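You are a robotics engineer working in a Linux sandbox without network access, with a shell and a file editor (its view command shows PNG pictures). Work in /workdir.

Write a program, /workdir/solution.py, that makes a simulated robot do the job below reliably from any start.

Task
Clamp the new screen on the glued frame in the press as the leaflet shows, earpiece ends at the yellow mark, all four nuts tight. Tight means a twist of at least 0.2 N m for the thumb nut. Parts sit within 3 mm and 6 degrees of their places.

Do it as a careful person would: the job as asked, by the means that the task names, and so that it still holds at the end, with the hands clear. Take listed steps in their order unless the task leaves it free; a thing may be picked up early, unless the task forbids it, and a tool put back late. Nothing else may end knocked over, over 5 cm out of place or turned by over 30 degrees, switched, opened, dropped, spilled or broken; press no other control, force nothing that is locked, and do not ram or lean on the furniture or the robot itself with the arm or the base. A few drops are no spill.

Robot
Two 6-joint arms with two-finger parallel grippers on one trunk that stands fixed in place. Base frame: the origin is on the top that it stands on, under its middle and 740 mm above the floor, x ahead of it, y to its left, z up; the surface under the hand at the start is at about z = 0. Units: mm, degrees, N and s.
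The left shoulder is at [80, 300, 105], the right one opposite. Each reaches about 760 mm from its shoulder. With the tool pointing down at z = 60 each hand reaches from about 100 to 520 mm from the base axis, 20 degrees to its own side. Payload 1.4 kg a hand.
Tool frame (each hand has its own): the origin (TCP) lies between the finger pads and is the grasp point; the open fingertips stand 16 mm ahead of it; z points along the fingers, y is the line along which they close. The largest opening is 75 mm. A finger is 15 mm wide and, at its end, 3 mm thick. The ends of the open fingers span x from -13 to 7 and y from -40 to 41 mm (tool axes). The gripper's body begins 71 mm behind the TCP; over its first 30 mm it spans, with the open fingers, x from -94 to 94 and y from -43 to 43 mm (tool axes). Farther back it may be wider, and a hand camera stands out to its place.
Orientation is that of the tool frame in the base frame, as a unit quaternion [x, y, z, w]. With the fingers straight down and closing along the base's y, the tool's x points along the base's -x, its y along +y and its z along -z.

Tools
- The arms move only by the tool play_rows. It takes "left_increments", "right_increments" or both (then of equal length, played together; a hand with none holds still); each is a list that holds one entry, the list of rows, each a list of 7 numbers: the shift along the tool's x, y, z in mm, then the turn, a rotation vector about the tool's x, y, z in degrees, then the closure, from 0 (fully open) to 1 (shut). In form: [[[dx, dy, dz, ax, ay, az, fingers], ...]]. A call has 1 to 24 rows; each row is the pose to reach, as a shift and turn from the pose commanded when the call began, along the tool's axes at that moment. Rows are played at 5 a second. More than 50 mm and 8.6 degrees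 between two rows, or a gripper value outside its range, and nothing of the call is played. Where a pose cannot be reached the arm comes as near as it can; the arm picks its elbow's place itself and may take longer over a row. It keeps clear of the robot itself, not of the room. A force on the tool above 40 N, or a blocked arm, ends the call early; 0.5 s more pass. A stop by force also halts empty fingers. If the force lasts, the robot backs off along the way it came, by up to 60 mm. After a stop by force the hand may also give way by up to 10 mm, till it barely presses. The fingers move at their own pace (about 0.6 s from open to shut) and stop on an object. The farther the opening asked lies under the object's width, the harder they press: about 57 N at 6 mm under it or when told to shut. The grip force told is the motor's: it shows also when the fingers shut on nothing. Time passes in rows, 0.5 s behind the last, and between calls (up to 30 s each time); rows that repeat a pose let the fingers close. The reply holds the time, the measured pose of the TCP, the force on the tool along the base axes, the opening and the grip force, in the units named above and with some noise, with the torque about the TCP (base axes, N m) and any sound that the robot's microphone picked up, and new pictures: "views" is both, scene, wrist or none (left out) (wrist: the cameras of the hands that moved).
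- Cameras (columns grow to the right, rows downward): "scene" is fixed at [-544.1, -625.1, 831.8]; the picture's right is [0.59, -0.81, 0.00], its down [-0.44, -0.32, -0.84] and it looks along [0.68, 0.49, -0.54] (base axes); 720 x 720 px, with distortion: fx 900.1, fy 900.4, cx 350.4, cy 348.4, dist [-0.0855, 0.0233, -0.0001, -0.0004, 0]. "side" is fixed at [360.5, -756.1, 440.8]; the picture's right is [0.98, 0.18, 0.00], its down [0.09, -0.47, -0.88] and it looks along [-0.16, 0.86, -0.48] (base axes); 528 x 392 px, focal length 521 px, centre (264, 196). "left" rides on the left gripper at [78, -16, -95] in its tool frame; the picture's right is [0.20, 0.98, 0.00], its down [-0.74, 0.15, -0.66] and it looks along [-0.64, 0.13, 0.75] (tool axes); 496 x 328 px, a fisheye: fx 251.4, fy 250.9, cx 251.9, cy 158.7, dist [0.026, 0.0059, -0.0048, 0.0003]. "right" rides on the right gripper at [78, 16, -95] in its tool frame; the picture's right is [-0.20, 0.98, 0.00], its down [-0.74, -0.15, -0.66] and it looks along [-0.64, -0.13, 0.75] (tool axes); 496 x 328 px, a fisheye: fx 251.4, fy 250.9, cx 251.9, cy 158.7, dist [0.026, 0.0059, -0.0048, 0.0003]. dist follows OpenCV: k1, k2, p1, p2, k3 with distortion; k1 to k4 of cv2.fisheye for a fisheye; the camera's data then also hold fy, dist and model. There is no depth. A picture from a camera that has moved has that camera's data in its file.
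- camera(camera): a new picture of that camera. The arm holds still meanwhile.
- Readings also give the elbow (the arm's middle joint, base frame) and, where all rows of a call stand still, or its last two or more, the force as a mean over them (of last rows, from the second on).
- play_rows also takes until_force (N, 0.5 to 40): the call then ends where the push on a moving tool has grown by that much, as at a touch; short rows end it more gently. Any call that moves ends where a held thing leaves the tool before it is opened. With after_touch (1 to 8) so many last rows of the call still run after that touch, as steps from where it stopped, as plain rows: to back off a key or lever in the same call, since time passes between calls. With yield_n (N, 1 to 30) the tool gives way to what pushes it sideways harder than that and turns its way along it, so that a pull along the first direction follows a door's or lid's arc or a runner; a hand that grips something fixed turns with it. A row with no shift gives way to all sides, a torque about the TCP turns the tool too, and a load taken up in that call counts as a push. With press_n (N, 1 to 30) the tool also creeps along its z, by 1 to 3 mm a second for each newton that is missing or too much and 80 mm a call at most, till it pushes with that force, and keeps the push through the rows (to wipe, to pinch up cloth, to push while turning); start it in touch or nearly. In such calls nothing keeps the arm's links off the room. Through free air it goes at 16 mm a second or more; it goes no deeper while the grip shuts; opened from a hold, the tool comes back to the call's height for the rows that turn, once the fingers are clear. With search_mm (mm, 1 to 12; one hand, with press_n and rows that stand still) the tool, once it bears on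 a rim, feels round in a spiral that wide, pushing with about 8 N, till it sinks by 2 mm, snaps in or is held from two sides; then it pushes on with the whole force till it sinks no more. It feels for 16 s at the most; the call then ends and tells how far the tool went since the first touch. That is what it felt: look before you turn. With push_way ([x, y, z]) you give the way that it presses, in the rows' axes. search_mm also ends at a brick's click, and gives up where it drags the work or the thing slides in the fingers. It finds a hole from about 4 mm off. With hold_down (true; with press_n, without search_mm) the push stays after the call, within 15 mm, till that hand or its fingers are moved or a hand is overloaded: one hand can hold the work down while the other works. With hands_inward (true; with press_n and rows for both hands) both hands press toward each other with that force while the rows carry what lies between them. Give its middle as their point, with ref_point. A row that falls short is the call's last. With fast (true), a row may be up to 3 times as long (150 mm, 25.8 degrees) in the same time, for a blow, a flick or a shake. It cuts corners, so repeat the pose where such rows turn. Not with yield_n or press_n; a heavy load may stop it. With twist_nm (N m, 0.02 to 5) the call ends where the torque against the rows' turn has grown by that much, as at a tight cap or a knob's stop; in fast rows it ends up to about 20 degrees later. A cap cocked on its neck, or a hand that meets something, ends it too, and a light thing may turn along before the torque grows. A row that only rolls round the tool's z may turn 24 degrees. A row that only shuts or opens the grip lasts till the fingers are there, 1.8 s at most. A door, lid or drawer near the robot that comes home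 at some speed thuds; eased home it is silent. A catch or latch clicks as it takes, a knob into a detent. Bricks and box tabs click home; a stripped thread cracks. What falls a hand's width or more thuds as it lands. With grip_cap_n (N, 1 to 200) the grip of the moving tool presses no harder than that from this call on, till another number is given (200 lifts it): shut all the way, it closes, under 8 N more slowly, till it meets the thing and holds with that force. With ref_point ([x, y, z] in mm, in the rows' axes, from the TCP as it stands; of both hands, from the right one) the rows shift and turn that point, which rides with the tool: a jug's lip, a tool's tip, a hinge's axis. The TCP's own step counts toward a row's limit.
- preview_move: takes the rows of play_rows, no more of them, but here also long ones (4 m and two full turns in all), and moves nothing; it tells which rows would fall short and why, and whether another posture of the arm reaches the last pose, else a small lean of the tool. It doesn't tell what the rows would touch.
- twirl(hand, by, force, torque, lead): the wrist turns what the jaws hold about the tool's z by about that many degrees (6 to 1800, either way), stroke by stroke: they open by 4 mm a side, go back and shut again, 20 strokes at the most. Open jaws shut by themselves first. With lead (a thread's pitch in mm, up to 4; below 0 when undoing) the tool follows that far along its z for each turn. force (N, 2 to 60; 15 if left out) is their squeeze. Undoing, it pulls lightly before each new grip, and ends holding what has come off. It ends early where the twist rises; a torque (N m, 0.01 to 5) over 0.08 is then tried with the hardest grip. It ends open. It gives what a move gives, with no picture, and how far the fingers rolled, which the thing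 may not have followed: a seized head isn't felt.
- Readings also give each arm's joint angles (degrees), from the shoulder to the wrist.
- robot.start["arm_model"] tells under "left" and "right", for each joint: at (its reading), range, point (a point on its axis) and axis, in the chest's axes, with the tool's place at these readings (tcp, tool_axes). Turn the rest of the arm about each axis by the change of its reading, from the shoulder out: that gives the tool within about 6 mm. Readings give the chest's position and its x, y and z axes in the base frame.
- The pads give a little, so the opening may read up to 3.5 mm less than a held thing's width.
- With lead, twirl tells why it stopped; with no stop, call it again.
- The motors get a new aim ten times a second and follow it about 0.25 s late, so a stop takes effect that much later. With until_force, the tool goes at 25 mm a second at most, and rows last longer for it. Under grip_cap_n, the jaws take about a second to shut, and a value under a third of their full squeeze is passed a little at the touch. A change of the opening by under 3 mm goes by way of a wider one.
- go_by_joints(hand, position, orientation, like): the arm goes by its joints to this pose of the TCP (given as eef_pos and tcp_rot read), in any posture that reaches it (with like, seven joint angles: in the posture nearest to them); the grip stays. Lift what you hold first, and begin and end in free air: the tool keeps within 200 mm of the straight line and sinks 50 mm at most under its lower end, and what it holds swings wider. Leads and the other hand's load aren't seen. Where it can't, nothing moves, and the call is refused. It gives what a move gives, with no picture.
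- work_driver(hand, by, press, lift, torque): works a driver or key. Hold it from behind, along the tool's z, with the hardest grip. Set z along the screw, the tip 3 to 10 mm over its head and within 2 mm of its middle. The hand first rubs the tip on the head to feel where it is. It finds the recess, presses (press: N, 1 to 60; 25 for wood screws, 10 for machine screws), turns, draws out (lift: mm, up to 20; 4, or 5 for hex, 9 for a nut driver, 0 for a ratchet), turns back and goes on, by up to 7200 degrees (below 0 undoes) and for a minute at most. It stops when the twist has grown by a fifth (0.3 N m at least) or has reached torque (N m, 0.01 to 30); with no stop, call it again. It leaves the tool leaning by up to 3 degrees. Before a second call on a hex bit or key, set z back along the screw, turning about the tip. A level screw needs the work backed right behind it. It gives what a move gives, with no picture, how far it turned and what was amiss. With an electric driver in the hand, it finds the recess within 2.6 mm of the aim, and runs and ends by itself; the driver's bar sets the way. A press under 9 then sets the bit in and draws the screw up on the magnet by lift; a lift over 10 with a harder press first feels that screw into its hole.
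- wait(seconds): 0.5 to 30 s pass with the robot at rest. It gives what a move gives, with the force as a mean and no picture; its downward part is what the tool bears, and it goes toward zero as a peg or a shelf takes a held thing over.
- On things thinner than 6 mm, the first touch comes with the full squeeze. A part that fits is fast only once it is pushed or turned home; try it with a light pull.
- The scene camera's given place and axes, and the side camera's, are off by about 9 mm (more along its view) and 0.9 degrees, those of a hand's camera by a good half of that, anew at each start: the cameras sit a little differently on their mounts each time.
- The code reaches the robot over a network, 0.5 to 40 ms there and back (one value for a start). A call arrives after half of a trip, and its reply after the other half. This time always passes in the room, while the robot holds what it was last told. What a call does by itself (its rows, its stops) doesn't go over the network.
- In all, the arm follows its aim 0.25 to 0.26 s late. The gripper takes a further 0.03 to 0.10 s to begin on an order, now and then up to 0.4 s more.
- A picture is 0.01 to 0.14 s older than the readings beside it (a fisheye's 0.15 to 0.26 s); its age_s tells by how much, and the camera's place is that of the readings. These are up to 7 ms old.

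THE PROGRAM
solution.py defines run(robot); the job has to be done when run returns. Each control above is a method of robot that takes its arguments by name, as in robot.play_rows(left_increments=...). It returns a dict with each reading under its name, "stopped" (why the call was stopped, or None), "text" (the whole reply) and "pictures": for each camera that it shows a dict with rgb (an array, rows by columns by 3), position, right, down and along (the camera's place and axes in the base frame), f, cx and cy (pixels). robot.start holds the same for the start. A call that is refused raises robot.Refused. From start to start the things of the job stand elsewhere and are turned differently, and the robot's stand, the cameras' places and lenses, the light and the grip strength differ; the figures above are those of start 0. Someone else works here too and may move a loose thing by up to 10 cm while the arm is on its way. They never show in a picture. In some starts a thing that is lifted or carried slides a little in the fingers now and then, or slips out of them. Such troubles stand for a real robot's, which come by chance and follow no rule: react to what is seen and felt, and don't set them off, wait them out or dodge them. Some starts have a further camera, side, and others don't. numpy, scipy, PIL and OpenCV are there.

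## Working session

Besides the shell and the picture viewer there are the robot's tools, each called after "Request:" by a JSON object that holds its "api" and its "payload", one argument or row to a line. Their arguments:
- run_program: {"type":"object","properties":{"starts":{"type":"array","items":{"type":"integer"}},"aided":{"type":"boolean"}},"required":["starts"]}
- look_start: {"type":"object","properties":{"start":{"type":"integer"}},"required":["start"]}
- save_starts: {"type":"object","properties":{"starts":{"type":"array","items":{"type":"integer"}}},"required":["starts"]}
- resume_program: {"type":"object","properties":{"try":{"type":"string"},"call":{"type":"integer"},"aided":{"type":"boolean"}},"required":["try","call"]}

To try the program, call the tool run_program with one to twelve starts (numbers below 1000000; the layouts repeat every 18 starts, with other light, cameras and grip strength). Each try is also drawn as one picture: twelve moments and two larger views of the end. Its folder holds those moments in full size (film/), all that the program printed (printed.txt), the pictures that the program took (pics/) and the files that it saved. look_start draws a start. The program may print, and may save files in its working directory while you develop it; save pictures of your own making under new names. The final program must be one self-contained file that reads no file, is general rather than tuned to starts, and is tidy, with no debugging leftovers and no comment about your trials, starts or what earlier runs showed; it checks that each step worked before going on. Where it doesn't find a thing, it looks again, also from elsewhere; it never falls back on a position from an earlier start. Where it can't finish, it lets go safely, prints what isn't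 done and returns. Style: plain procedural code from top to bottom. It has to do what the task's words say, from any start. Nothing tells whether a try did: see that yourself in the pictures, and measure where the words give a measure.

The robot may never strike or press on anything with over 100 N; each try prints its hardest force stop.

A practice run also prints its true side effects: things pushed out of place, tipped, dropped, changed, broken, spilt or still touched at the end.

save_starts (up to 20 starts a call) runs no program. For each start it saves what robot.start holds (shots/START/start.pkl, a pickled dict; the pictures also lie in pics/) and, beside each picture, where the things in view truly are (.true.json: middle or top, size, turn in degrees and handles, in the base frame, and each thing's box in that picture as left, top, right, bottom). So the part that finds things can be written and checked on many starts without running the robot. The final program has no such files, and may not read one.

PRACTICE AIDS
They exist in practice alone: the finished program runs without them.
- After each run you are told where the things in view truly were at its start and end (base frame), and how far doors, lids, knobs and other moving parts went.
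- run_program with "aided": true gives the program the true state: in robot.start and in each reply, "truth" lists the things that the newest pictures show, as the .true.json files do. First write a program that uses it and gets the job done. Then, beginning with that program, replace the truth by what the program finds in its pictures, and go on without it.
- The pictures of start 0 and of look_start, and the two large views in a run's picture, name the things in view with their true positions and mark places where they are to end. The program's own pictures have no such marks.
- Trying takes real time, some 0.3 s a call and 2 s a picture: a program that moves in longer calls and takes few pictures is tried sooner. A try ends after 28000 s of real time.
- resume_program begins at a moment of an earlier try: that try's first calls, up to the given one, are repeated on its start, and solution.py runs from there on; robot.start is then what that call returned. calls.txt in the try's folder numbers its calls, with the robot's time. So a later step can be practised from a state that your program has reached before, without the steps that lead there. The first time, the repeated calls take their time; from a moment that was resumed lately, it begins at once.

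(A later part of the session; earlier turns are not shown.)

```bash
cd /workdir; cat src/f_handling.py
```

```text
# ---------------------------------------------------------------- getting about

PARKED = (45, 0, 95, 80, 0, 0)
WIGGLE = np.outer([1.6, -1.4, 1.2, -1, 0.8, -0.6, 0.3, 0], [1, 1, -1, 1, 1, 1] * FRICTION_LAG)


def closure_for(width):
    return float(np.clip(1 - width / 75, 0, 1))


def tool_pose(arm):
    return true_pose(arm, arm.joints)


def raised(arm, joints, rise):
    """A posture with the tool that much higher, leaning or moved outward where the arm cannot keep it as it is."""
    pose = shift(rise * UP) @ true_pose(arm, joints)
    outward = unit((pose[:3, 3] - foot_of(arm)[:3, 3]) * [1, 1, 0])
    leans, shifts = (a.ravel() for a in np.meshgrid(np.radians(np.arange(40)), np.linspace(0, min(max(rise - 20, 0), 40), 5)))
    options = joints_for(arm, shift(np.outer(shifts, outward)) @ pose
                         @ twist(np.outer(leans, [0, 0, 0, *pose[:3, :3].T @ np.cross(outward, UP)])))
    merit = np.minimum(joint_room(options), 2) - 8 * leans + (rise > 20) * 0.1 * np.minimum(elbow_room(arm, options, arm.opening), 10) - 0.02 * shifts
    return np.clip(options[np.argmax(merit)], JOINT_LOW + 0.02, JOINT_HIGH - 0.02)


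def travel(robot, arm, target, closure=None, onward=()):
    """Go to a posture by the lowest way that is clear of everything.

    Gives False, without moving, where the robot finds that the arm cannot get there and through the onward postures.
    """
    heights = widened(obstacle_maps()[-1], 12)
    points, droop, ways = gripper_points(arm.opening, arm), np.zeros(6), []
    if arm.held:
        points, droop = np.vstack([points, solid(arm.held)]), arm.droop
    for tucked, rise in product((False, True), (0, 25, 50, 80, 120)):
        ends = [raised(arm, joints, rise) for joints in (arm.command - droop, target)]
        middle = [np.array([end[0], -0.1, 1.6, 1.35, end[4], end[5]]) for end in ends] if tucked else []
        stations = [ends[0], *middle, ends[1]]
        path = np.vstack([between(arm, start, end, 20) for start, end in zip(stations, stations[1:])])
        placed = apply(true_pose(arm, path), points)
        gap = (placed[..., 2] - height_at(heights, placed)).min()
        ways.append((max(0, 18 - gap) + 0.01 * rise + 2 * tucked, path, (stations if rise else middle) + [target]))
    ways.sort(key=lambda way: way[0])
    for cost, path, stations in ways:
        if cost < ways[0][0] + 8 and within_reach(robot, arm, np.vstack([path[::len(path) // 17 + 1], target, *onward])):
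            note('  travel', arm.name, cost, len(stations))  #D
            glide(robot, arm, *np.add(stations, droop), stride=35.0, closure=closure)
            return True
    return False


def park(robot, arms):
    for arm in arms:
        parked = mirrored(arm, PARKED)
        if np.abs(arm.command - parked).max() > 0.01 and not travel(robot, arm, parked):
            restart_rows(robot, arm, raised(arm, arm.joints, 100))
            restart_rows(robot, arm, parked)


def wiggle(arm, joints):
    """A dying wiggle, which works each joint to the middle of its friction; a small one near the robot's body."""
    return joints + WIGGLE * np.clip(elbow_room(arm, joints[None], arm.opening) / 8, 0.15, 1)


def way_down(arm, joints):
    """The postures that an arm goes through as it settles from above."""
    return np.vstack([raised(arm, joints, 20), wiggle(arm, joints + arm.droop)[:2]])


def hover(robot, arm, pose, closure=None):
    """Bring the hand over a pose, with the other one out of the way. False where it could not go down to the pose."""
    park(robot, [other for other in ARMS if other is not arm])
    if closure is not None and closure > arm.closure + 0.1:   # open fingers need more room beside the robot's body
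        play(robot, arm, [arm.command] * 3, closure)
    joints = joints_for(arm, pose)
    arrived = travel(robot, arm, raised(arm, joints, HOVER), closure, way_down(arm, joints))
    if not arrived:
        shun(arm, pose, 12)
    return arrived


def line_to(arm, pose, stride):
    """Commands that take the tool straight to a pose, and how far they must run ahead for the joints' friction."""
    start = tool_pose(arm)
    step = step_between(start, pose)
    count = int(max(np.linalg.norm(step[:3]) / stride, np.linalg.norm(step[3:]) / 0.08)) + 1
    line = joints_for(arm, start @ twist(np.outer(np.arange(1, count + 1) / count, step)))
    if joint_room(line[-1]) < -1.5 or line[-1, 2] < FOREARM_BEND + 0.05:
        raise Setback(f'the {arm.name} arm does not reach there')
    return line + arm.droop, np.clip(line[-1] - arm.joints, -FRICTION_LAG, FRICTION_LAG)


def slide(robot, arm, pose, stride=15.0):
    """Move straight to a pose and wiggle there; gives what is left of the way, along the axes of the press."""
    line, lead = line_to(arm, pose, stride)
    play(robot, arm, np.vstack([line[:-1] + lead, wiggle(arm, line[-1])]))
    return pose[:3, 3] - tool_pose(arm)[:3, 3]


def settle(robot, arm, pose, within):
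    """Come to rest at a pose in free air, and learn how far the joints droop there, with the load that they bear."""
    for _ in range(3):
        miss = slide(robot, arm, pose)
        if np.linalg.norm(miss) > (25 if arm.held else 9):
            shun(arm, pose, 2)
            raise Setback(f'something is in the way of the {arm.name} hand')
        lag = joints_for(arm, pose) - arm.joints
        if arm.held:
            arm.droop = np.clip(arm.droop + lag - 0.6 * np.clip(lag, -0.4 * FRICTION_LAG, 0.4 * FRICTION_LAG), -0.05, 0.05)
        else:
            arm.droop = np.clip(arm.droop + 0.4 * np.clip(lag, -FRICTION_LAG, FRICTION_LAG), -0.02, 0.02)
        note('  settle', miss, np.degrees(arm.droop))  #D
        if np.linalg.norm(miss) < within:
            break


def withdraw(robot, arm, rise=HOVER):
    line = np.array([raised(arm, arm.joints, height) for height in np.linspace(0, rise, int(rise / 10) + 2)[1:]])
    play(robot, arm, line + arm.droop + np.clip(line[-1] - arm.joints, -FRICTION_LAG, FRICTION_LAG))


def set_jaws(robot, arm, width):
    play(robot, arm, [arm.command] * 3, closure_for(width))


def grips(arm, kind):
    return arm.closure == 1 and abs(arm.opening + 1 - kind.width) < 3


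# ---------------------------------------------------------------- close looks

def observe(robot, arm, of=None):
    """Look, and correct by it the arm's bearings and the pose of what the hand holds. of: a part to be fitted next."""
    if arm.held and not grips(arm, arm.held.kind):
        raise Setback(f'the {arm.held.kind.name} has slipped from the fingers')
    view = look(robot, arm)
    view.heights = widened(table_map(), 1.5)
    if arm.held:
        fit_held(arm, view)
        blank_out(view, view.free, outline(apply(inverse(arm.mount), solid(arm.held)), np.zeros(3)), 4)
    take_bearings(view)
    note('  bearings', view.fit.matched, view.fit.sighted, arm.missed[:3], np.degrees(arm.missed[3:]))  #D
    view.heights = widened(table_map(of), 1.5) if of else view.heights
    return view


def behind_fingers(points, eye, opening):
    """Which of these points, in tool axes, a finger hides from the eye."""
    x, y, z = np.moveaxis(points[:, None] + unit(eye - points)[:, None] * np.arange(2, 70, 1.5)[:, None], -1, 0)
    inside = (z < 17) & (x < 6.5) & (x > np.interp(z, FINGER_DEPTH, FINGER_BACK) - 1)
    across = np.abs(y) - opening / 2
    return np.any(inside & (across > -0.3) & (across < np.interp(z, FINGER_DEPTH, FINGER_THICKNESS) + 1), 1)


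def fit_held(arm, view):
    """Find how the part in the hand lies: it can have slid along the pads and turned about their axis."""
    part, pads = arm.held, shift(-2, 0, 10)
    seat = inverse(pads) @ squared(part.kind, part.pose)

    def edges(view, transform):
        return [(apply(seat, points), directions @ seat[:3, :3].T, cue,
                 clear & ~behind_fingers(apply(arm.mount @ transform @ seat, points), arm.mount[:3, 3], arm.opening))
                for points, directions, cue, clear in part_edges(part.kind, view, transform @ seat)]

    def fitted(guess, spread, reaches):
        return fit_pose(guess, spread, [view], lambda view, poses: inverse(arm.mount) @ poses, edges, reaches, whole=True)

    fit = fitted(pads, [1, 0.25, 0.7, 0.005, 0.012, 0.005], (5, 3, 2, 2))
    slips = [(0, 0, 0), (0, 4, 0), (0, 0, 0.2), (0, 0, -0.2), (4, 0, 0), (-4, 0, 0)] + [(11, 0, 0), (-11, 0, 0)] * (not part.kind.round)
    slid = max((fitted(pads @ twist([x, 0, z, 0, angle, 0]), [3, 0.25, 3, 0.005, 0.12, 0.005], (10, 6, 4, 3, 2))
                for x, z, angle in slips), key=lambda fit: fit.score)
    note('  held', fit.matched, fit.sighted, fit.score, step_between(pads, fit.pose) * [1, 1, 1, 57, 57, 57], 'slid', slid.score, step_between(pads, slid.pose) * [1, 1, 1, 57, 57, 57], 'SLID' * int(slid.score > max(fit.score + 0.15, 0.55) and slid.matched > 20))  #D
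    if slid.score > max(fit.score + 0.15, 0.55) and slid.matched > 20:
        fit = slid
    if fit.share > 0.45:
        part.pose = fit.pose @ seat


def refit(robot, arm, part, views):
    """Add a look at a loose part to the views that there are of it, and correct its pose."""
    views.append(observe(robot, arm, part))
    fit = best_fit(part.kind, part.pose[:3, 3], heading_of(part.pose), views, floor_map(), (14, 9, 6, 4, 3, 2))
    note('  close fit', fit and (fit.pose[:3, 3] - part.pose[:3, 3]), fit and (round(fit.score, 2), round(fit.colour, 2), round(fit.pose[2, 2], 2)))  #D
    if not fit or fit.score < 0.4 or fit.colour < 0.35:
        TABLE.mistaken.append(part)
        raise Setback(f'the {part.kind.name} is not where it was')
    part.pose = fit.pose


def inspect(robot, part):
    """Take a close look at a part for which there seems to be no grasp."""
    maps = obstacle_maps()
    poses = shift(part.pose[:3, 3] + 30 * UP) @ np.array([pointing(*way) for way in product(range(0, 360, 20), (0, 20, 40))])
    costs = np.array([pose_costs(arm, poses, 75, maps, HOVER) for arm in ARMS])
    side, way = np.unravel_index(np.argmin(costs), costs.shape)
    if np.isfinite(costs.min()) and hover(robot, ARMS[side], poses[way], 0):
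        refit(robot, ARMS[side], part, [])


# ---------------------------------------------------------------- taking and setting down

def take(robot, plan):
    """Look at a part from close by, plan anew by that look, grasp it and lift it. Gives the plan followed, or None."""
    arm, part, kind, views = plan.arm, plan.part, plan.part.kind, []
    while not views or np.abs(raised(arm, joints_for(arm, plan.pose @ plan.grasp), HOVER) - arm.joints).max() > 0.25:
        if len(views) > 3 or not hover(robot, arm, plan.pose @ plan.grasp, closure_for(plan.opening)):
            return None
        refit(robot, arm, part, views)
        allowance, plan = plan.cost + 3, plan_move(part, [arm])
        if not plan or plan.cost > allowance:
            return None
    tool = plan.pose @ plan.grasp
    if not within_reach(robot, arm, way_down(arm, joints_for(arm, tool))):
        return shun(arm, tool, 12)
    arm.closure = closure_for(plan.opening)
    slide(robot, arm, shift(20 * UP) @ tool)
    settle(robot, arm, tool, 1.3)
    before = inverse(tool_pose(arm)) @ plan.pose
    set_jaws(robot, arm, 0)
    note('  grip', arm.opening, arm.force, plan.opening, 'tilt', np.degrees(np.arccos(-tool[2, 2])), plan.direct, plan.cost)  #D
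    if not grips(arm, kind):
        set_jaws(robot, arm, plan.opening)
        shun(arm, tool, 1)
        raise Setback(f'the fingers missed the {kind.name}')
    TABLE.loose.remove(part)
    arm.held = Record(kind=kind, pose=squared(kind, before), origin=plan.pose)
    lifted = true_pose(arm, raised(arm, arm.joints, HOVER))
    withdraw(robot, arm)
    if tool_pose(arm)[2, 3] < lifted[2, 3] - 6:   # it is heavy enough to bend the arm
        settle(robot, arm, lifted, 4.0)
    observe(robot, arm)
    return plan


def shove(robot, plan):
    """Push a part along the table, and look where it has got to."""
    arm, part = plan.arm, plan.part
    if hover(robot, arm, plan.start, 1):
        refit(robot, arm, part, [])
        plan = plan_shove(part)
        if plan and plan.arm is arm and hover(robot, arm, plan.start):
            slide(robot, arm, shift(20 * UP) @ plan.start)
            settle(robot, arm, plan.start, 1.5)
            goal, beyond = shift((8 + plan.length) * plan.way) @ plan.start, 0.0
            for _ in range(3):   # the arm gives, so aim farther by what it fell short
                short = slide(robot, arm, shift(beyond * plan.way) @ goal, 4.0) @ plan.way - beyond
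                note('  shoved', short, beyond, arm.force)  #D
                if short < 4:
                    break
                beyond += min(short, 20)
            slide(robot, arm, shift(-(short + 8) * plan.way) @ goal)
            withdraw(robot, arm)
            set_jaws(robot, arm, 25)
            shun(arm, plan.start, 4)   # should the part need another push, then rather a different one
            part.pose = shift(-short * plan.way) @ plan.pose
            refit(robot, arm, part, [])


def in_hand(part):
    """The pose of a held part in the tool's frame."""
    return shift(HELD_BIAS.get(part.kind, 0), 0, 0) @ part.pose


def held_pose(arm):
    return tool_pose(arm) @ in_hand(arm.held)


def holding_at(arm, pose, height):
    """The tool's pose that puts the held part so high over a pose."""
    return shift(np.multiply.outer(height, UP)) @ pose @ inverse(in_hand(arm.held))


def let_go(robot, arm, gap):
    """Take the load off a part that rests on something, open the fingers and draw them up."""
    if arm.held.kind not in GUIDED:
        play(robot, arm, [arm.joints])
    set_jaws(robot, arm, arm.held.kind.width + gap)
    arm.held, arm.droop = None, np.zeros(6)
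    withdraw(robot, arm)


def set_down(robot, arm):
    """Put the held part on a spare place or, for want of one, back where it was."""
    kind, maps = arm.held.kind, obstacle_maps()
    places = spare_places(kind, maps)
    for _ in range(4):
        cost, pose = best_rest(arm, kind, inverse(arm.held.pose), maps, places)
        pose = pose if np.isfinite(cost) else arm.held.origin
        note('  set down', cost, pose[:3, 3], pose[2, 2])  #D
        if hover(robot, arm, holding_at(arm, pose, 0)):
            break
    else:
        raise Setback(f'there is no place to set the {kind.name} down')
    observe(robot, arm)
    settle(robot, arm, holding_at(arm, pose, 20), 2.0)
    settle(robot, arm, holding_at(arm, pose, 6), 1.2)
    slide(robot, arm, holding_at(arm, pose, -1.5), 2.0)
    let_go(robot, arm, 12)
    TABLE.loose.append(Record(kind=kind, pose=pose))
    refit(robot, arm, TABLE.loose[-1], [])


# ---------------------------------------------------------------- putting a part in the press

POKE = np.array([7, 3, 1.5, 0, -2, -4, -6])
FLAT = (PAD, FRAME, SCREEN, PLATE)
GUIDED = FLAT[:3]   # these are let go between the tips of the pegs; pushed down, they would lever pegs out


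def poke(robot, arm, seat, aim, heights):
    """Lift the held part a little and bring it down through these heights, with the joints' friction taken up before.

    The aim, the heights and the place that it gives, where the part came to rest, count from the seat.
    """
    line = joints_for(arm, holding_at(arm, shift(aim) @ seat, heights))
    lead = FRICTION_LAG * np.sign(line[-1] - line[0])
    rows = [raised(arm, arm.joints, 4) - lead, line[0] - 2 * lead, line[0] - lead, line + lead]
    play(robot, arm, np.vstack(rows) + arm.droop)
    return held_pose(arm)[:3, 3] - seat[:3, 3]


def nestle(robot, arm, seat):
    """Bring a flat part down midway between the pegs. False where it does not get there."""
    entry, drift = ENTRY[arm.held.kind], np.zeros(3)
    rest, beyond = (entry - 5, 0) if arm.held.kind in GUIDED else (0, 3)

    def miss(height, depth):
        heights = height + depth + np.append(POKE + 6, -np.arange(2, depth + 1, 2))
        return poke(robot, arm, seat, drift, heights) - height * UP

    for attempt in range(4):
        observe(robot, arm)
        for height in (entry + 4, entry + 2, entry + 2)[attempt > 0:]:   # rehearsals in the air
            off = miss(height, 0)
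            drift -= 0.8 * np.clip(off, -3, 3)
            note('  rehearsed', off, drift)  #D
            if height < entry + 3 and np.linalg.norm(off * [1, 1, 0.4]) < 0.7:
                break
        off = miss(rest - beyond, 2 * beyond) - beyond * UP
        note('  nestled', off, drift, arm.force)  #D
        if off[2] < 2.5 and (np.linalg.norm(off[:2]) < 1.3 + 0.2 * attempt or off[2] + rest < entry - 7):
            return True
        withdraw(robot, arm, 12)
    return False


def push_home(robot, arm, seat):
    """Push a part that has entered down to its seat. False where it stays well above it."""
    for depth in (2.5, 8):
        slide(robot, arm, holding_at(arm, seat, -depth), 4.0)
        height = held_pose(arm)[2, 3] - seat[2, 3]
        note('  pushed', height, arm.force)  #D
        if height < 1.8:
            break
    return height < (8 if arm.held.kind in (SPACER, BAR) else 3.5)   # these drop the rest of the way by themselves


def insert(robot, arm, seat, finish):
    """Feel for the hole or stud with short pokes, each where it most likely is after the misses so far.

    finish(robot, arm, seat) takes a part on from where it has entered, and tells whether that went well.
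    """
    kind, entry, lean = arm.held.kind, ENTRY[arm.held.kind], tool_pose(arm)[:2, 2]
    spots = np.stack(np.meshgrid(*[np.arange(-7, 7.1, 0.2)] * 2, indexing='ij'), -1)
    chance = 1 / (1 + ((spots - (spots @ lean)[..., None] * lean) ** 2).sum(2) / 3) ** 3   # less sure along the lean
    drift, catch, misses = np.zeros(3), 0.7 if kind is PEG else 1.3, [-0.6]
    for attempt in range(20):
        aim = np.append(spots[np.unravel_index(np.argmax(cv2.GaussianBlur(chance, (0, 0), 3)), chance.shape)], 0)
        if attempt % 5 == 0:
            if attempt:
                slide(robot, arm, holding_at(arm, seat, entry + 12))
            observe(robot, arm)
            rehearsal = poke(robot, arm, seat, aim + drift, entry + 9 + POKE) - (entry + 3) * UP
            drift += 0.8 * np.clip(aim - rehearsal, -3, 3)
            drift[2] = min(drift[2], -0.25 * attempt)
            note('  rehearsed', rehearsal)  #D
        landing = poke(robot, arm, seat, aim + drift, entry + POKE) - entry * UP
        note('  poke', aim, landing, drift, arm.force)  #D
        if landing[2] < (max(-2.1, np.median(misses) - 0.6) if kind is NUT else -2.1):
            if finish(robot, arm, shift(*landing[:2], 0) @ seat):
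                return True
            slide(robot, arm, holding_at(arm, shift(*landing[:2], 0) @ seat, entry + 5), 5.0)
        drift[:2] += 0.6 * np.clip(aim - landing, -2, 2)[:2]
        misses.append(landing[2])
        chance *= 1 - 0.85 * np.exp(-(np.linalg.norm(spots - landing[:2], axis=2) / catch) ** 3)
    return False


def sits_at(kind, goal, views, unseen):
    """Whether the views show a part of this kind at a place in the press; unseen is the answer where that is hidden."""
    expected = shift(0, 0, 5 * (kind is NUT)) @ goal   # a nut is at first only just on its thread
    fit = fit_part(kind, expected, [2, 2, 1.2, 0.03, 0.03, 0.03], views, (8, 6, 4, 3, 2))
    miss = step_between(expected, fit.pose)
    note('  sits', fit.pose[:3, 3] - goal[:3, 3], np.degrees(miss[3:]), fit.score, fit.sighted, fit.colour)  #D
    if fit.sighted < 20:
        return unseen
    shows = fit.score > 0.4 and fit.colour > 0.35 or kind.round and fit.score > 0.8
    return shows and np.abs(miss[:3]).max() < 3.2 and np.abs(miss[3:]).max() < 0.1


def check_pegs(view):
    """Make sure that no peg has been levered out of its hole."""
    top = np.vstack([ring(radius, PEG.half, count=12) for radius in (1.5, 3, 4.5)])
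    for peg in [part for part in TABLE.placed if part.kind is PEG]:
        red, count = mean_colour(crimson, apply(peg.pose, top), view)
        if count >= 24 and red < 0.13 * count:
            TABLE.placed.remove(peg)
    if free_goals(PEG):
        raise Setback('a stop peg has come out of its hole')


def place(robot, arm):
    """Put the held part in the press, trying other places and postures where one fails."""
    kind = arm.held.kind
    for _ in range(4):
        cost, goal, seat = best_seat(arm, kind, inverse(arm.held.pose), obstacle_maps())
        note('  goal', goal[:3, 3], cost)  #D
        if cost > 16:
            break
        if not hover(robot, arm, holding_at(arm, seat, 0)):
            continue
        observe(robot, arm)
        if seat_costs(arm, kind, seat[None], inverse(arm.held.pose), obstacle_maps())[0] > cost + 8:
            continue
        settle(robot, arm, holding_at(arm, seat, ENTRY[kind] + 14), 2.0)
        if nestle(robot, arm, seat) if kind in FLAT else insert(robot, arm, seat, thread_on if kind is NUT else push_home):
            part = Record(kind=kind, pose=goal, turns=arm.held.turns if kind is NUT else 0)
            let_go(robot, arm, 7)
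            view = observe(robot, arm)
            if not sits_at(kind, goal, [view], True):
                raise Setback(f'the {kind.name} does not sit in its place')
            TABLE.placed.append(part)
            return check_pegs(view) if kind in FLAT else None
        withdraw(robot, arm, 30)
        shun(arm, holding_at(arm, seat, 0), 6)
    set_down(robot, arm)
```

```bash
cd /workdir; cat src/h_job.py src/g_nuts.py src/z_main.py; cat fin.py tr.py
```

```text
# ---------------------------------------------------------------- the job

SURVEY = [(45, 0, 95, 80, 10, -50), (35, 5, 95, 75, 20, -65), (25, 10, 90, 75, 25, -60), (20, -5, 100, 70, 0, -55),
          (-5, 15, 85, 75, 30, -80), (-5, 0, 95, 75, 20, -90), (-20, -5, 100, 75, 5, -95), (-10, 5, 90, 65, 0, 20),
          (-40, 15, 75, 70, 0, 0), (-70, 5, 95, 80, -20, 70)]
READY = (10, 5, 90, 65, 0, 0)


def survey_postures(arm, round_number):
    """Where an arm looks from; each round a little differently."""
    change = np.array([7, 2, -4, 0, 8, 15]) * np.sin(round_number * np.array([2.0, 1.1, 1.1, 0, 4.0, 5.0]))
    return [mirrored(arm, posture + change) for posture in SURVEY]


def prepare(robot):
    """Calibrate the hand cameras and the arms, and find the press, the leaflet and the parts."""
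    take_readings(robot.start)
    views = []
    for arm in ARMS:
        restart_rows(robot, arm, mirrored(arm, READY))
        glide(robot, arm, backward(arm, shift(380, 400 * arm.side, 260) @ pointing(25 * arm.side, 60)))
        fingers = [look(robot, arm)]
        set_jaws(robot, arm, 25)
        arm.mount = calibrate_mount(arm, fingers + [look(robot, arm)]).pose
        for round_number in range(3):
            own = []
            for posture in survey_postures(arm, round_number):
                glide(robot, arm, posture, closure=0)
                own.append(look(robot, arm))
            glide(robot, arm, mirrored(arm, READY), mirrored(arm, PARKED))
            if calibrate_arm(arm, own):
                break
        else:
            raise Setback('the press is not to be seen')
        views += own
    find_leaflet(views)
    find_parts(views)


def next_kind():
    """The first kind of part, in the order of the leaflet, that is not all in the press; None if there is none."""
    return next((kind for kind in KINDS if free_goals(kind)), None)


def survey(robot, round_number):
    """Look the whole table over again, and the press for parts that went in after all."""
    views, kind = [], next_kind()
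    park(robot, ARMS)
    for arm in ARMS:
        for posture in survey_postures(arm, round_number):
            glide(robot, arm, posture, closure=0)
            views.append(observe(robot, arm))
            views[-1].heights = None
        glide(robot, arm, mirrored(arm, READY), mirrored(arm, PARKED))
    for goal in free_goals(kind) if kind else []:
        if sits_at(kind, goal, views_of(goal[:3, 3], views, 3), False):
            TABLE.placed.append(Record(kind=kind, pose=goal, turns=0.0))
    find_parts(views)


def choose(parts):
    """The plan for the part to be moved next. One that lies on its side goes first, while it has the choice of places."""
    lying = cheapest(plan_move(part, ARMS) for part in parts if abs(part.pose[2, 2]) < 0.5)
    if lying and lying.cost < 24:
        return lying
    first = cheapest(plan_direct(part, ARMS, obstacle_maps(part)) for part in parts)
    return plan_move(first.part, ARMS) if first else cheapest(plan_move(part, ARMS) for part in parts)


def install(robot, kind):
    """Move one part of this kind a step nearer to its place: into the press, or to where it is easier to take."""
    parts = [part for part in TABLE.loose if part.kind is kind]
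    plan = choose(parts)
    if not plan:
        for part in parts:
            inspect(robot, part)
        plan = choose(parts)
    push = cheapest(plan_shove(part) for part in parts) if not plan or plan.cost > 20 else None
    if push and cheapest([plan, push]) is push:
        note('shove', kind.name, push.arm.name, push.part.pose[:3, 3], push.way * push.length, push.cost)  #D
        return shove(robot, push)
    if not plan:
        TABLE.mistaken += parts
        raise Setback(f'no {kind.name} is within reach' if parts else f'no {kind.name} is to be seen')
    note(kind.name, plan.arm.name, plan.pose[:3, 3], plan.pose[2, 2], plan.direct, plan.cost)  #D
    plan = take(robot, plan)
    if plan:
        (place if plan.direct else set_down)(robot, plan.arm)


def free_hands(robot):
    """Lift the hands out of the work, set down what they still hold, and park them."""
    for arm in ARMS:
        if np.abs(arm.command - mirrored(arm, PARKED)).max() < 0.01:
            continue
        if not (arm.held and grips(arm, arm.held.kind)):
            arm.held, arm.droop = None, np.zeros(6)
            set_jaws(robot, arm, arm.opening + 8)
        withdraw(robot, arm)
        if arm.held:
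            observe(robot, arm)
            set_down(robot, arm)
        park(robot, [arm])


def assemble(robot):
    """Work through the leaflet; after each setback free the hands and look afresh. Tells whether all is done."""
    steps, setbacks, upset, rounds = [], [], False, 0
    while steps.count(len(TABLE.placed)) < 40 and setbacks.count(len(TABLE.placed)) < 7 and rounds < 10:
        steps.append(len(TABLE.placed))
        checkpoint(robot)  #D
        kind = next_kind()
        try:
            if upset:
                free_hands(robot)
                if kind:
                    survey(robot, len(setbacks))
                upset = False
            elif kind:
                install(robot, kind)
            elif tighten(robot):
                return True
            else:
                rounds += 1
        except (Setback, robot.Refused, np.linalg.LinAlgError) as problem:
            print(f'Setback: {problem}.')
            note('SETBACK', problem)  #D
            setbacks.append(len(TABLE.placed))
            upset = True
    return False


# ---------------------------------------------------------------- the nuts

NUT_TRAVEL = 5.6     # turns, and mm, from where a nut takes its thread to where it meets the spacer
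NUT_OPENING = 42.0
TIGHT = 0.42         # N m as read; of this the wrist's own friction is up to 0.1


def swing(robot, arm, middle, grasp, start, end, **options):
    """Turn the tool about the vertical through a point, from one heading to another."""
    line = joints_for(arm, shift(middle) @ turn('z', np.linspace(start, end, int(abs(end - start) / 0.13) + 2)) @ grasp)
    return play(robot, arm, line[1:] + arm.droop + FRICTION_LAG * np.tanh(np.diff(line, axis=0) / 0.002), **options)


def stroke_costs(arm, middle, grasp, headings, maps):
    poses = shift(middle) @ turn('z', headings) @ grasp
    return np.where(joint_room(joints_for(arm, poses)) > 3, pose_costs(arm, poses, NUT_OPENING, maps, 20), np.inf)


def thread_on(robot, arm, seat):
    """Turn the held nut, resting on the tip of its stud, on to the thread, and try it with a light pull."""
    grasp, middle, start = inverse(in_hand(arm.held)), seat[:3, 3], heading_of(seat)
    headings = start - np.radians(np.arange(0, 240, 4))
    blocked = np.append(stroke_costs(arm, middle + 4 * UP, grasp, headings, obstacle_maps()) > 14, True)
    end = headings[np.argmax(blocked[1:])]
    nut, arm.held = arm.held, None   # should the arm stop now, the nut is to stay on its stud
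    swing(robot, arm, middle + UP, grasp, start, end)
    height = (tool_pose(arm) @ in_hand(nut))[2, 3]
    line, lead = line_to(arm, shift(*middle[:2], height + 6) @ turn('z', end) @ grasp, 2.0)
    play(robot, arm, line + lead)
    arm.held, nut.turns = nut, (start - end) / (2 * np.pi)
    note('  threaded', np.degrees(start - end), height, held_pose(arm)[2, 3] - height, arm.force, arm.opening)  #D
    if held_pose(arm)[2, 3] < height + 1.6 and height < middle[2] + NUT_TRAVEL:
        return True
    if slide(robot, arm, shift(middle + 13 * UP) @ turn('z', end) @ grasp, 3.0)[2] > 5:
        return True
    swing(robot, arm, middle + 13 * UP, grasp, end, start)
    return False


def plan_strokes(nut):
    """The arm, the grasp and the first and last heading of the longest stroke that can be made on a nut."""
    maps, middle, strokes = obstacle_maps(nut), nut.pose[:3, 3], []
    for arm, tilt in product(ARMS, (8, 15, 22, 29, 36)):
        grasp, outward = pinch(0, tilt, NUT.half, -3), middle - foot_of(arm)[:3, 3]
        headings = np.arctan2(outward[1], outward[0]) + np.radians(np.arange(180, -181, -4))
        usable = stroke_costs(arm, middle, grasp, headings, maps) < 7
        for run in np.split(np.arange(len(headings)), np.flatnonzero(np.diff(usable)) + 1):
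            if usable[run[0]] and len(run) > 8:
                at_hand = np.abs(arm.command - mirrored(arm, PARKED)).max() > 0.01
                strokes.append((len(run) + 15 * at_hand - abs(tilt - 15) / 3, arm, grasp, *headings[run[[0, -1]]]))
    if not strokes:
        raise Setback('neither hand can turn one of the nuts')
    return max(strokes, key=lambda stroke: stroke[0])[1:]


def screw(robot, arm, middle, grasp, start, end):
    """Turn a gripped nut clockwise toward a heading: briskly while it runs free, else in small steps till it is tight.

    Gives the heading that was reached, and whether the nut is tight.
    """
    heading, torques = start, []
    while heading > end + 0.01:
        if len(torques) >= 2 and max(torques[-2:]) < 0.15:
            stopped = swing(robot, arm, middle, grasp, heading, end, twist_nm=0.12, may_stop=True)['stopped']
            turned = heading_of(turn('z', -(heading + end) / 2) @ tool_pose(arm) @ inverse(grasp))
            heading, torques = (heading + end) / 2 + turned if stopped else end, []
        else:
            step = 0.1 if torques and 0.15 < torques[-1] < TIGHT - 0.1 else 0.05
            swing(robot, arm, middle, grasp, heading, heading - step)
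            heading, torques = heading - step, torques + [arm.torque[2]]
        note('    screw', np.degrees(start - heading), arm.torque[2], np.degrees(arm.command - arm.joints)[5], arm.force, arm.opening)  #D
        if torques and (torques[-1] > TIGHT + 0.15 or sum(torques[-3:]) > 3 * TIGHT):   # a single reading is noisy
            return heading, True
    return heading, False


def run_down(robot, nut, turns):
    """Turn a nut, stroke by stroke, till it has made so many turns in all or is tight. Tells whether it is tight."""
    def middle():
        return nut.pose[:3, 3] + max(0, NUT_TRAVEL - nut.turns) * UP

    arm, grasp, start, end = plan_strokes(nut)
    note('nut', arm.name, nut.pose[:2, 3], nut.turns, turns, np.degrees(start - end), np.degrees(np.arccos(-grasp[2, 2])))  #D
    if not hover(robot, arm, shift(middle()) @ turn('z', start) @ grasp, closure_for(NUT_OPENING)):
        raise Setback('the hand cannot get at one of the nuts')
    observe(robot, arm)
    while True:
        slide(robot, arm, shift(middle()) @ turn('z', start) @ grasp)
        set_jaws(robot, arm, 0)
        if not grips(arm, NUT):
            TABLE.placed.remove(nut)
            raise Setback('one of the nuts is not on its stud')
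        heading, tight = screw(robot, arm, middle(), grasp, start, max(end, start - 2 * np.pi * max(turns - nut.turns, 0.04)))
        nut.turns += (start - heading) / (2 * np.pi)
        set_jaws(robot, arm, NUT_OPENING)
        if tight or nut.turns > turns - 0.1:
            withdraw(robot, arm, 30)
            return tight
        swing(robot, arm, middle(), grasp, heading, start)


def tighten(robot):
    """One round over the nuts, crosswise, so that the bars come down evenly. Tells whether all were tight as found."""
    nuts = [part for goal in NUT.goals for part in TABLE.placed if part.pose is goal]
    turns = max(NUT_TRAVEL - 0.6, min(nut.turns for nut in nuts) + 0.6)
    before = [nut.turns for nut in nuts]
    tight = [run_down(robot, nut, turns) for nut in nuts]
    note('round', tight, np.array([nut.turns for nut in nuts]))  #D
    return all(tight) and max(nut.turns - earlier for nut, earlier in zip(nuts, before)) < 25 / 360


def run(robot):
    robot = Counted(robot); log('start', truth=robot.start.get('truth'))  #D
    try:
        if 'STATE' in globals(): restore(STATE); take_readings(robot.start); return assemble(robot)  #D
        prepare(robot)
    except (Setback, robot.Refused) as problem:
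        print(f'Nothing is done: {problem}.')
        return
    done = assemble(robot)
    for _ in range(3):
        with suppress(Setback, robot.Refused):
            free_hands(robot)
    missing = [f'{len(free_goals(kind))} x {kind.name}' for kind in KINDS if free_goals(kind)]
    if missing:
        print(f"Not in the press: {', '.join(missing)}.")
    print('The screen is clamped and all four nuts are tight.' if done else 'The nuts are not all tight.')
from dv import *
import sys
# last known truth of things in the press, and the worst peg tilt per stage
def stages(d):
    out=[]; t=0
    for l in open(f'runs/{d}/notes.txt'):
        if l.startswith('== call'): t=float(l.split()[4])
        else:
            for k in KINDS:
                if l.startswith(k.name) and (not out or out[-1][1]!=k.name): out.append((t,k.name))
            if l.startswith('nut ') and out[-1][1]!='rounds': out.append((t,'rounds'))
    return out
for d in sys.argv[1:]:
    L,P=getlog(d); o=origin(d); S=stages(d); last={}; line=[]; k=0
    def show():
        return ' '.join(f"{last[('peg',i)][1]}" if ('peg',i) in last else '-' for i in range(6))
    for e in L:
        if e['tag']!='play' or not e.get('truth'): continue
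        while k<len(S) and e['t']>S[k][0]+25:
            if k>1: line.append(S[k-1][1].split()[-1][:5]+':'+show())
            k+=1
        for t in e['truth']:
            c=(np.array(t['centre'])-o).round().astype(int)
            if abs(c[0])<80 and abs(c[1])<110:
                if 'peg' in t['name']: last['peg',int(np.argmin(np.linalg.norm(np.array(HOLES)-c[:2],axis=1)))]=(c,t['tilt'])
                elif any(n in t['name'] for n in ('pad','frame','screen','plate')) and 'press' !=t['name'] : last[t['name']]=(c,t['tilt'],t['yaw'])
    print(d,' | '.join(line),'| end',show())
    print('    ',{n.split()[-1]:(v[0].tolist(),v[1],v[2]) for n,v in last.items() if isinstance(n,str)})
from dv import *
import sys
# truth trace in the press between two times
d,t0,t1=sys.argv[1],float(sys.argv[2]),float(sys.argv[3]); L,P=getlog(d); o=origin(d); prev=None
for e in L:
    if e['tag']!='play' or not t0<=e['t']<=t1: continue
    s=''
    for t in e.get('truth') or []:
        c=(np.array(t['centre'])-o).round().astype(int)
        if abs(c[0])<80 and abs(c[1])<110 and ('peg' not in t['name'] or t['tilt'] or c[2]!=31) and not any(n in t['name'] for n in sys.argv[4:]): s+=f" {t['name'].split()[-1]}{c.tolist()}t{t['tilt']}".replace(', ',',')+('' if 'peg' in t['name'] else f"y{t['yaw']:.0f}")
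    print(round(e['t']),e['h'][0],e['T'][:3,3].round(1),round(e['w'],1),e['F'].round(),s if s!=prev else '='); prev=s
```

```bash
cd /workdir; ls runs/023_start2; python fin.py 023_start2 023_start23; grep -n -i "screen\|setback" runs/023_start2/notes.txt | head -40
```

```text
calls.txt
film
film.png
log.pkl
notes.txt
pics
printed.txt
solution.py
state_106.pkl
state_147.pkl
state_170.pkl
state_194.pkl
state_219.pkl
state_247.pkl
state_270.pkl
state_292.pkl
state_341.pkl
state_385.pkl
state_429.pkl
state_473.pkl
state_517.pkl
state_54.pkl
state_561.pkl
state_79.pkl
023_start2 pad:0 0 19 0 90 0 | frame:0 0 19 0 90 0 | end 0 0 20 0 90 0
     {'pad': ([-1, 0, 27], 0, 90.0), 'frame': ([0, 2, 34], 0, -90.0), 'screen': ([1, 6, 38], 1, -90.0)}
023_start23 pad:0 0 0 0 0 0 | frame:3 70 11 90 0 0 | end 3 70 11 90 0 0
     {'pad': ([1, 0, 27], 0, 89.0), 'frame': ([2, 2, 34], 0, -90.0)}
208:new screen left [-90.32 205.03  17.  ] 1.0 True 3.5
230:SETBACK the new screen does not sit in its place
255:SETBACK no new screen is to be seen
279:SETBACK no new screen is to be seen
303:SETBACK no new screen is to be seen
327:SETBACK no new screen is to be seen
351:SETBACK no new screen is to be seen
375:SETBACK no new screen is to be seen
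```

```bash
cd /workdir; sed -n 1,232p runs/023_start2/notes.txt | cut -c1-200 | grep -v "bearings\|travel" | sed -n 1,200p
```

```text
== call 54 t 94.3 04:39:46 cpu 12
stop peg right [ -24.62 -444.72   22.  ] 1.0 True 1.17
  close fit [ 0.16 -2.67  0.  ] ((0.91), (0.84), (1.0))
  settle [-0.05  0.61  0.17] [ 0.04 -0.01  0.    0.02 -0.01 -0.02]
  grip 10.2 [0.9 0.6 0.3] 32.0 tilt 14.0 True 0.69
  held 28 35 0.79 [-0.01 -0.07 -0.16 -0.01  0.03  0.  ] slid 0.78 [ 0.26 -0.01 -0.53 -0.01 -0.16  0.  ] 
  goal [  0.  -68.5  36. ] 0.58
  held 35 35 0.92 [ 0.03 -0.06 -0.17 -0.05  0.01  0.01] slid 0.92 [-0.1  -0.09  0.01 -0.06  0.24  0.01] 
  settle [0.18 0.54 2.92] [ 0.06 -0.12 -0.07  0.06  0.02  0.01]
  settle [0.29 0.44 1.62] [ 0.08 -0.21 -0.06  0.01  0.08  0.04]
  held 33 34 0.91 [ 0.1  -0.05 -0.03 -0.02 -0.01  0.01] slid 0.91 [-0.11 -0.09  0.26 -0.02  0.24  0.01] 
  rehearsed [-0.21  0.33 -0.07]
  poke [0. 0. 0.] [-1.08  0.06 -0.93] [ 0.16 -0.27 -0.  ] [1.2 1.  2.1]
  poke [0.2 0.  0. ] [ 0.12  0.67 -4.91] [ 0.81 -0.3  -0.  ] [1.7 0.7 0.2]
  pushed 0.78 [-0.3 -1.  -0.7]
  sits [ 0.55  0.47 -0.13] [-0.65  1.15 -0.01] 0.9 83 1.0
== call 79 t 152.1 04:40:49 cpu 19
stop peg left [108.29  43.52  30.  ] 1.0 True 1.22
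  close fit [0.06 0.15 0.  ] ((0.88), (1.0), (1.0))
  settle [-0.34 -0.68 -1.55] [-0.04  0.03  0.08 -0.07 -0.    0.04]
  settle [ 0.06 -0.56 -0.18] [-0.04 -0.02  0.18 -0.18  0.05  0.06]
  grip 10.5 [ 0.9 -0.2  1. ] 32.0 tilt 14.0 True 0.76
  held 33 34 0.84 [ 0.67  0.02  0.2   0.09 -0.11 -0.02] slid 0.86 [ 1.38 -0.12 -0.73  0.09 -1.84 -0.02] 
  goal [ 0.  68.5 36. ] 0.07
  held 31 37 0.72 [ 0.15  0.1  -0.12  0.03 -0.04 -0.01] slid 0.79 [ 1.62 -0.04 -2.15  0.03 -3.78 -0.01] 
  settle [ 0.66 -0.46  1.46] [-0.06 -0.06  0.11 -0.16  0.   -0.12]
  held 29 35 0.79 [-0.02 -0.01  0.    0.06 -0.07 -0.02] slid 0.81 [ 1.35 -0.09 -1.92  0.05 -3.15 -0.02] 
  rehearsed [-1.33 -0.52 -1.19]
  poke [0. 0. 0.] [-1.06 -0.33 -1.45] [ 1.06  0.42 -0.  ] [-0.9  0.6  8.3]
  poke [0.2 0.  0. ] [ 0.51  0.15 -7.22] [ 1.7   0.61 -0.  ] [ 0.8 -0.6  1.2]
  pushed -1.02 [ 0.1 -0.8  1.5]
  sits [ 0.3  -0.27 -0.16] [ 0.18  1.   -0.14] 0.95 78 1.0
== call 106 t 203.3 04:41:46 cpu 25
stop peg right [ -13.21 -270.02   30.  ] 1.0 True 2.1
  close fit [-0.41 -0.23  0.  ] ((0.92), (1.0), (1.0))
  settle [-0.32  1.03 -0.53] [ 0.05  0.01  0.02 -0.05 -0.05  0.02]
  grip 10.5 [ 0.8 -0.6  0.8] 32.0 tilt 0.0 True 1.57
  held 29 37 0.68 [ 0.53  0.1   0.39 -0.1  -0.14 -0.  ] slid 0.7 [ 0.12  0.03  0.96 -0.12  0.2   0.01] 
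  goal [-35.5 -52.   36. ] 1.46
  held 33 37 0.78 [ 0.1  -0.02 -0.07  0.02  0.17 -0.  ] slid 0.81 [ 0.46  0.05 -0.53  0.01  0.47 -0.  ] 
  settle [1.27 0.15 2.08] [ 0.02  0.03 -0.34  0.14 -0.   -0.1 ]
  settle [ 0.03 -0.07 -1.22] [ 0.02 -0.01 -0.06 -0.15  0.01 -0.04]
  held 32 37 0.72 [-0.16  0.09  0.18 -0.04 -0.18 -0.  ] slid 0.72 [-0.56  0.07  0.72 -0.07 -0.38 -0.  ] 
  rehearsed [-0.95  0.66 -1.4 ]
  poke [0. 0. 0.] [-0.39  0.71 -0.9 ] [ 0.76 -0.53 -0.  ] [1.4 2.2 2.3]
  poke [ 0.2 -0.2  0. ] [ 0.06 -0.61 -0.67] [ 0.99 -0.96 -0.  ] [1.6 2.6 2.8]
  poke [0.4 0.2 0. ] [ 0.41  0.02 -0.89] [ 1.08 -0.71 -0.  ] [1.6 2.1 2.9]
  poke [-0.8 -0.2  0. ] [ 0.05 -0.71 -0.96] [ 1.07 -0.6  -0.  ] [1.3 1.  3. ]
  poke [-0.8  0.   0. ] [-0.65  0.13 -0.98] [ 0.56 -0.3  -0.  ] [0.  2.1 4.2]
  held 32 37 0.72 [-0.08  0.09  0.1  -0.06 -0.07 -0.  ] slid 0.72 [-0.28  0.06  0.38 -0.06 -0.12 -0.  ] 
  rehearsed [ 0.51  0.82 -1.15]
  poke [0.8 0.6 0. ] [ 1.43  0.9  -1.15] [ 0.7  -0.55 -1.25] [1.8 1.1 2.9]
  poke [0.4 0.8 0. ] [ 0.37  0.21 -1.13] [ 0.32 -0.73 -1.25] [1.6 2.6 3.9]
  poke [-1.  -0.6  0. ] [-0.98 -0.86 -1.21] [ 0.34 -0.38 -1.25] [0.1 1.2 3.6]
  poke [ 1.2 -0.6  0. ] [ 0.66 -0.29 -1.31] [ 0.33 -0.22 -1.25] [0.9 1.  4.1]
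  poke [0.2 1.2 0. ] [ 0.51  0.7  -1.05] [ 0.65 -0.41 -1.25] [0.3 1.5 3.3]
  held 33 37 0.74 [-0.05  0.07  0.05 -0.05 -0.01 -0.  ] slid 0.73 [-0.44  0.    0.58 -0.07  0.77  0.01] 
  rehearsed [-1.31  0.58 -2.44]
  poke [-1.4  0.4  0. ] [-1.23  0.53 -8.54] [ 0.4  -0.26 -2.5 ] [1.7 1.4 0.7]
  pushed -1.03 [1.2 0.7 0.6]
  sits [-0.18  0.52 -0.17] [-0.92 -0.97  0.03] 0.89 82 1.0
== call 147 t 285.6 04:43:15 cpu 31
stop peg right [  12.8  -374.28   30.  ] 1.0 True 2.43
  close fit [-0.7  -0.48  0.  ] ((0.76), (0.98), (1.0))
  settle [-0.31  0.29 -0.69] [-0.01  0.02  0.05 -0.04 -0.06  0.02]
  grip 10.4 [ 0.2 -0.5  0.9] 32.0 tilt 21.0 True 1.92
  held 35 42 0.72 [-0.02 -0.05 -0.18  0.01  0.04 -0.01] slid 0.75 [-0.06 -0.08 -0.13 -0.    0.44  0.  ] 
  goal [ 35.5 -52.   36. ] 1.63
  held 39 42 0.82 [ 0.06 -0.05 -0.11 -0.03 -0.02  0.01] slid 0.83 [ 0.41  0.04 -0.59 -0.03 -1.09  0.01] 
  settle [-0.27  1.43  1.57] [ 0.1   0.05 -0.28  0.1  -0.    0.06]
  settle [0.32 0.24 2.29] [ 0.12 -0.02 -0.34  0.12  0.04 -0.09]
  settle [0.44 0.33 0.89] [ 0.12 -0.06 -0.34  0.07  0.04 -0.06]
  held 40 44 0.81 [ 0.11 -0.09 -0.1   0.02  0.02 -0.01] slid 0.82 [ 0.02 -0.1   0.02  0.    0.06 -0.  ] 
  rehearsed [-0.73 -0.05 -1.29]
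  poke [0. 0. 0.] [ 0.2   0.98 -5.63] [ 0.58  0.04 -0.  ] [2.8 1.4 0.7]
  pushed -0.08 [ 0.4 -0.8 -0.1]
  sits [ 0.14  0.71 -0.03] [-0.94  1.05  0.08] 0.93 84 1.0
== call 170 t 327.9 04:44:04 cpu 36
stop peg right [  59.43 -339.33   30.  ] 1.0 True 4.89
  close fit [-0.06 -1.64  0.  ] ((0.84), (1.0), (1.0))
  settle [-0.27  0.41 -0.52] [ 0.03 -0.02  0.08 -0.08  0.    0.01]
  grip 10.4 [0.6 0.  1.4] 32.0 tilt 28.0 True 4.36
  held 45 46 0.88 [ 0.05 -0.03  0.03 -0.05 -0.11  0.02] slid 0.88 [ 0.02 -0.03  0.07 -0.05 -0.02  0.03] 
  goal [-35.5  52.   36. ] 3.68
  held 43 46 0.78 [ 0.01 -0.    0.04 -0.02 -0.1   0.01] slid 0.78 [-0.2  -0.04  0.33 -0.02 -1.1   0.01] 
  settle [0.99 2.29 5.89] [ 0.05 -0.12 -0.42 -0.07  0.02  0.  ]
  settle [-0.36 -0.51  1.05] [ 0.03 -0.17 -0.43  0.03 -0.01  0.04]
  held 21 26 0.72 [ 0.21 -0.23  0.11  0.02 -0.1  -0.02] slid 0.76 [ 1.18 -0.13 -1.2   0.04 -4.96 -0.03] 
  rehearsed [-0.36  0.3   0.7 ]
  poke [0. 0. 0.] [-0.41  2.28 -0.77] [ 0.29 -0.24 -0.56] [2.8 1.9 0.7]
  poke [0. 0. 0.] [-0.72  0.22 -1.75] [ 0.54 -1.44 -0.56] [1.7 0.  0.5]
  poke [0.4 0.  0. ] [-0.01 -0.2  -4.33] [ 0.97 -1.57 -0.56] [0.5 1.7 0.6]
  pushed -1.01 [-0.6 -0.8 -0.6]
  sits [0.08 0.18 0.24] [-0.05  0.48  0.07] 0.94 37 1.0
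== call 194 t 373.7 04:45:01 cpu 41
stop peg right [  85.81 -376.59   30.  ] 1.0 True 8.65
  close fit [-0.56 -3.13  0.  ] ((0.87), (1.0), (1.0))
  settle [-1.09  0.13 -2.08] [ 0.03  0.04  0.14 -0.11  0.05  0.04]
  settle [-0.51  0.23 -0.19] [ 0.06  0.03  0.13 -0.03  0.1   0.08]
  grip 10.6 [-0.9 -0.8 -0.2] 32.0 tilt 48.0 True 8.13
  held 54 58 0.77 [-0.44 -0.12 -0.09 -0.02 -0.21  0.01] slid 0.87 [-1.04 -0.27  0.37  0.02 -5.59 -0.04] 
  goal [35.5 52.  36. ] 5.33
  held 53 58 0.78 [-0.1  -0.16  0.12 -0.03 -0.19  0.02] slid 0.87 [-0.93 -0.32  0.89  0.02 -6.87 -0.03] 
  settle [0.12 1.39 3.1 ] [ 0.07  0.02 -0.23  0.12  0.04  0.03]
  settle [0.24 0.87 1.02] [ 0.08  0.01 -0.27  0.08  0.01 -0.02]
  held 55 57 0.81 [-0.12 -0.14  0.14 -0.03 -0.19  0.02] slid 0.9 [-0.88 -0.29  0.9   0.   -6.12 -0.02] 
  rehearsed [-0.4   0.14 -0.6 ]
  poke [0. 0. 0.] [-0.25  0.99 -2.31] [ 0.32 -0.11 -0.  ] [ 0.2 -0.7  1.6]
  pushed 0.7 [-0.5 -0.9  0. ]
  sits [-0.26  0.75 -0.3 ] [ 0.71  0.16 -0.05] 0.88 62 1.0
== call 219 t 419.6 04:45:51 cpu 46
bed pad left [ 92.91 205.3   18.  ] 1.0 True 1.99
  close fit [-2.87  1.9   0.  ] ((0.89), (1.0), (1.0))
  settle [-0.36 -0.68 -1.96] [-0.03  0.12 -0.02  0.02  0.03  0.01]
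  settle [-0.09 -0.89  0.08] [-0.08  0.14 -0.07  0.08  0.02  0.01]
  grip 56.6 [ 0.6 -0.7  1.3] 75 tilt 14.0 True 1.43
  held 143 177 0.68 [-0.16 -0.1  -0.29  0.03  0.27  0.2 ] slid 0.7 [-0.09 -0.11 -0.42  0.06  0.29  0.18] 
  goal [ 0.  0. 27.] 2.92
  held 176 177 0.89 [ 0.26 -0.06  0.08  0.12 -0.24  0.16] slid 0.89 [ 0.3  -0.07  0.01  0.13 -0.24  0.16] 
  settle [ 0.67 -0.87  4.42] [-0.09 -0.32 -0.09  0.04  0.05  0.07]
  settle [ 0.78 -0.35  3.56] [-0.08 -0.57 -0.17  0.06  0.05  0.07]
  settle [0.7  0.14 1.8 ] [-0.07 -0.66 -0.19  0.05  0.03  0.08]
  held 167 177 0.85 [-0.04 -0.07 -0.01  0.17  0.07  0.17] slid 0.86 [-0.02 -0.07 -0.05  0.17  0.08  0.16] 
  rehearsed [-1.1 -0.5  3.2] [ 0.88  0.4  -2.4 ]
  rehearsed [-0.21 -1.25  0.17] [ 1.04  1.4  -2.53]
  rehearsed [-0.12  1.44  0.57] [ 1.14  0.25 -2.99]
  nestled [ 0.52 -0.44 -0.5 ] [ 1.14  0.25 -2.99] [ 1.1 -0.7  0.4]
  sits [-0.76  0.69  0.34] [-0.3  -0.09  0.01] 0.88 124 1.0
== call 247 t 476.4 04:46:49 cpu 47
glued frame left [  0.13 205.32  18.5 ] 1.0 True 1.55
  close fit [-0.52  1.1   0.  ] ((0.9), (1.02), (1.0))
  settle [-0.17  0.34 -0.66] [ 0.06 -0.01  0.08 -0.08  0.07  0.04]
  grip 56.9 [1.3 0.4 0.8] 75 tilt 14.0 True 1.01
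  held 164 185 0.81 [ 0.07 -0.1  -1.22  0.05 -0.05 -0.07] slid 0.81 [ 0.19 -0.15 -1.5   0.05 -0.06 -0.08] 
  goal [ 0.   0.  33.5] 2.94
  held 147 186 0.74 [ 0.13 -0.13 -0.19  0.05  0.12 -0.12] slid 0.74 [ 0.15 -0.14 -0.24  0.06  0.12 -0.12] 
  settle [-0.02 -2.23  1.85] [-0.2  -0.06 -0.02 -0.09  0.01 -0.25]
  settle [ 0.83 -0.27  2.27] [-0.19 -0.11 -0.16 -0.04 -0.   -0.26]
  settle [0.33 0.24 3.03] [-0.17 -0.14 -0.58  0.45  0.02 -0.22]
  held 146 187 0.73 [ 0.03 -0.11 -0.03  0.02  0.03 -0.15] slid 0.73 [ 0.04 -0.11 -0.06  0.03  0.03 -0.15] 
  rehearsed [-1.15 -1.38  1.45] [ 0.92  1.11 -1.16]
  rehearsed [-2.19 -0.01 -1.15] [ 2.67  1.11 -0.24]
  rehearsed [ 0.86 -0.25 -0.02] [ 1.99  1.31 -0.23]
  nestled [ 0.2  -0.59  0.35] [ 1.99  1.31 -0.23] [ 0.4 -0.2  0.9]
  sits [0.2  2.3  0.83] [-0.02  0.03  0.15] 0.88 132 0.96
== call 270 t 514.9 04:47:41 cpu 49
new screen left [-90.32 205.03  17.  ] 1.0 True 3.5
  close fit [ 0.19 -0.21  0.  ] ((0.9), (1.06), (1.0))
  settle [-0.04 -0.59  0.29] [-0.08 -0.13  0.11 -0.11 -0.04 -0.06]
  grip 56.9 [1.  0.6 0.2] 75 tilt 7.0 True 2.95
  held 166 182 0.86 [-0.54 -0.1  -0.36 -0.09  0.35 -0.03] slid 0.86 [-0.45 -0.11 -0.57 -0.06  0.38 -0.05] 
  goal [ 0.  0. 37.] 2.93
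  held 146 182 0.73 [-0.06 -0.08  0.03 -0.11 -0.03 -0.08] slid 0.74 [-0.1  -0.06  0.13 -0.12 -0.04 -0.08] 
  settle [ 0.75 -0.51  2.52] [-0.1  -0.13 -0.32  0.19 -0.09 -0.07]
  settle [-0.03 -0.34  0.72] [-0.12 -0.18 -0.31  0.17 -0.09 -0.07]
  held 151 182 0.76 [ 0.08 -0.08 -0.04 -0.05  0.   -0.06] slid 0.76 [ 0.06 -0.07  0.02 -0.06 -0.   -0.06] 
  rehearsed [-0.91 -0.9  -0.79] [0.73 0.72 0.63]
  rehearsed [-0.9  -0.19  0.82] [ 1.44  0.87 -0.02]
  rehearsed [ 0.39 -0.61  0.5 ] [ 1.14  1.36 -0.42]
  nestled [ 0.06  0.05 -0.73] [ 1.14  1.36 -0.42] [0.3 0.3 0.4]
  sits [0.52 6.39 2.12] [ 0.11  1.87 -0.31] 0.85 141 0.9
SETBACK the new screen does not sit in its place
== call 292 t 552.4 04:48:18 cpu 52
```

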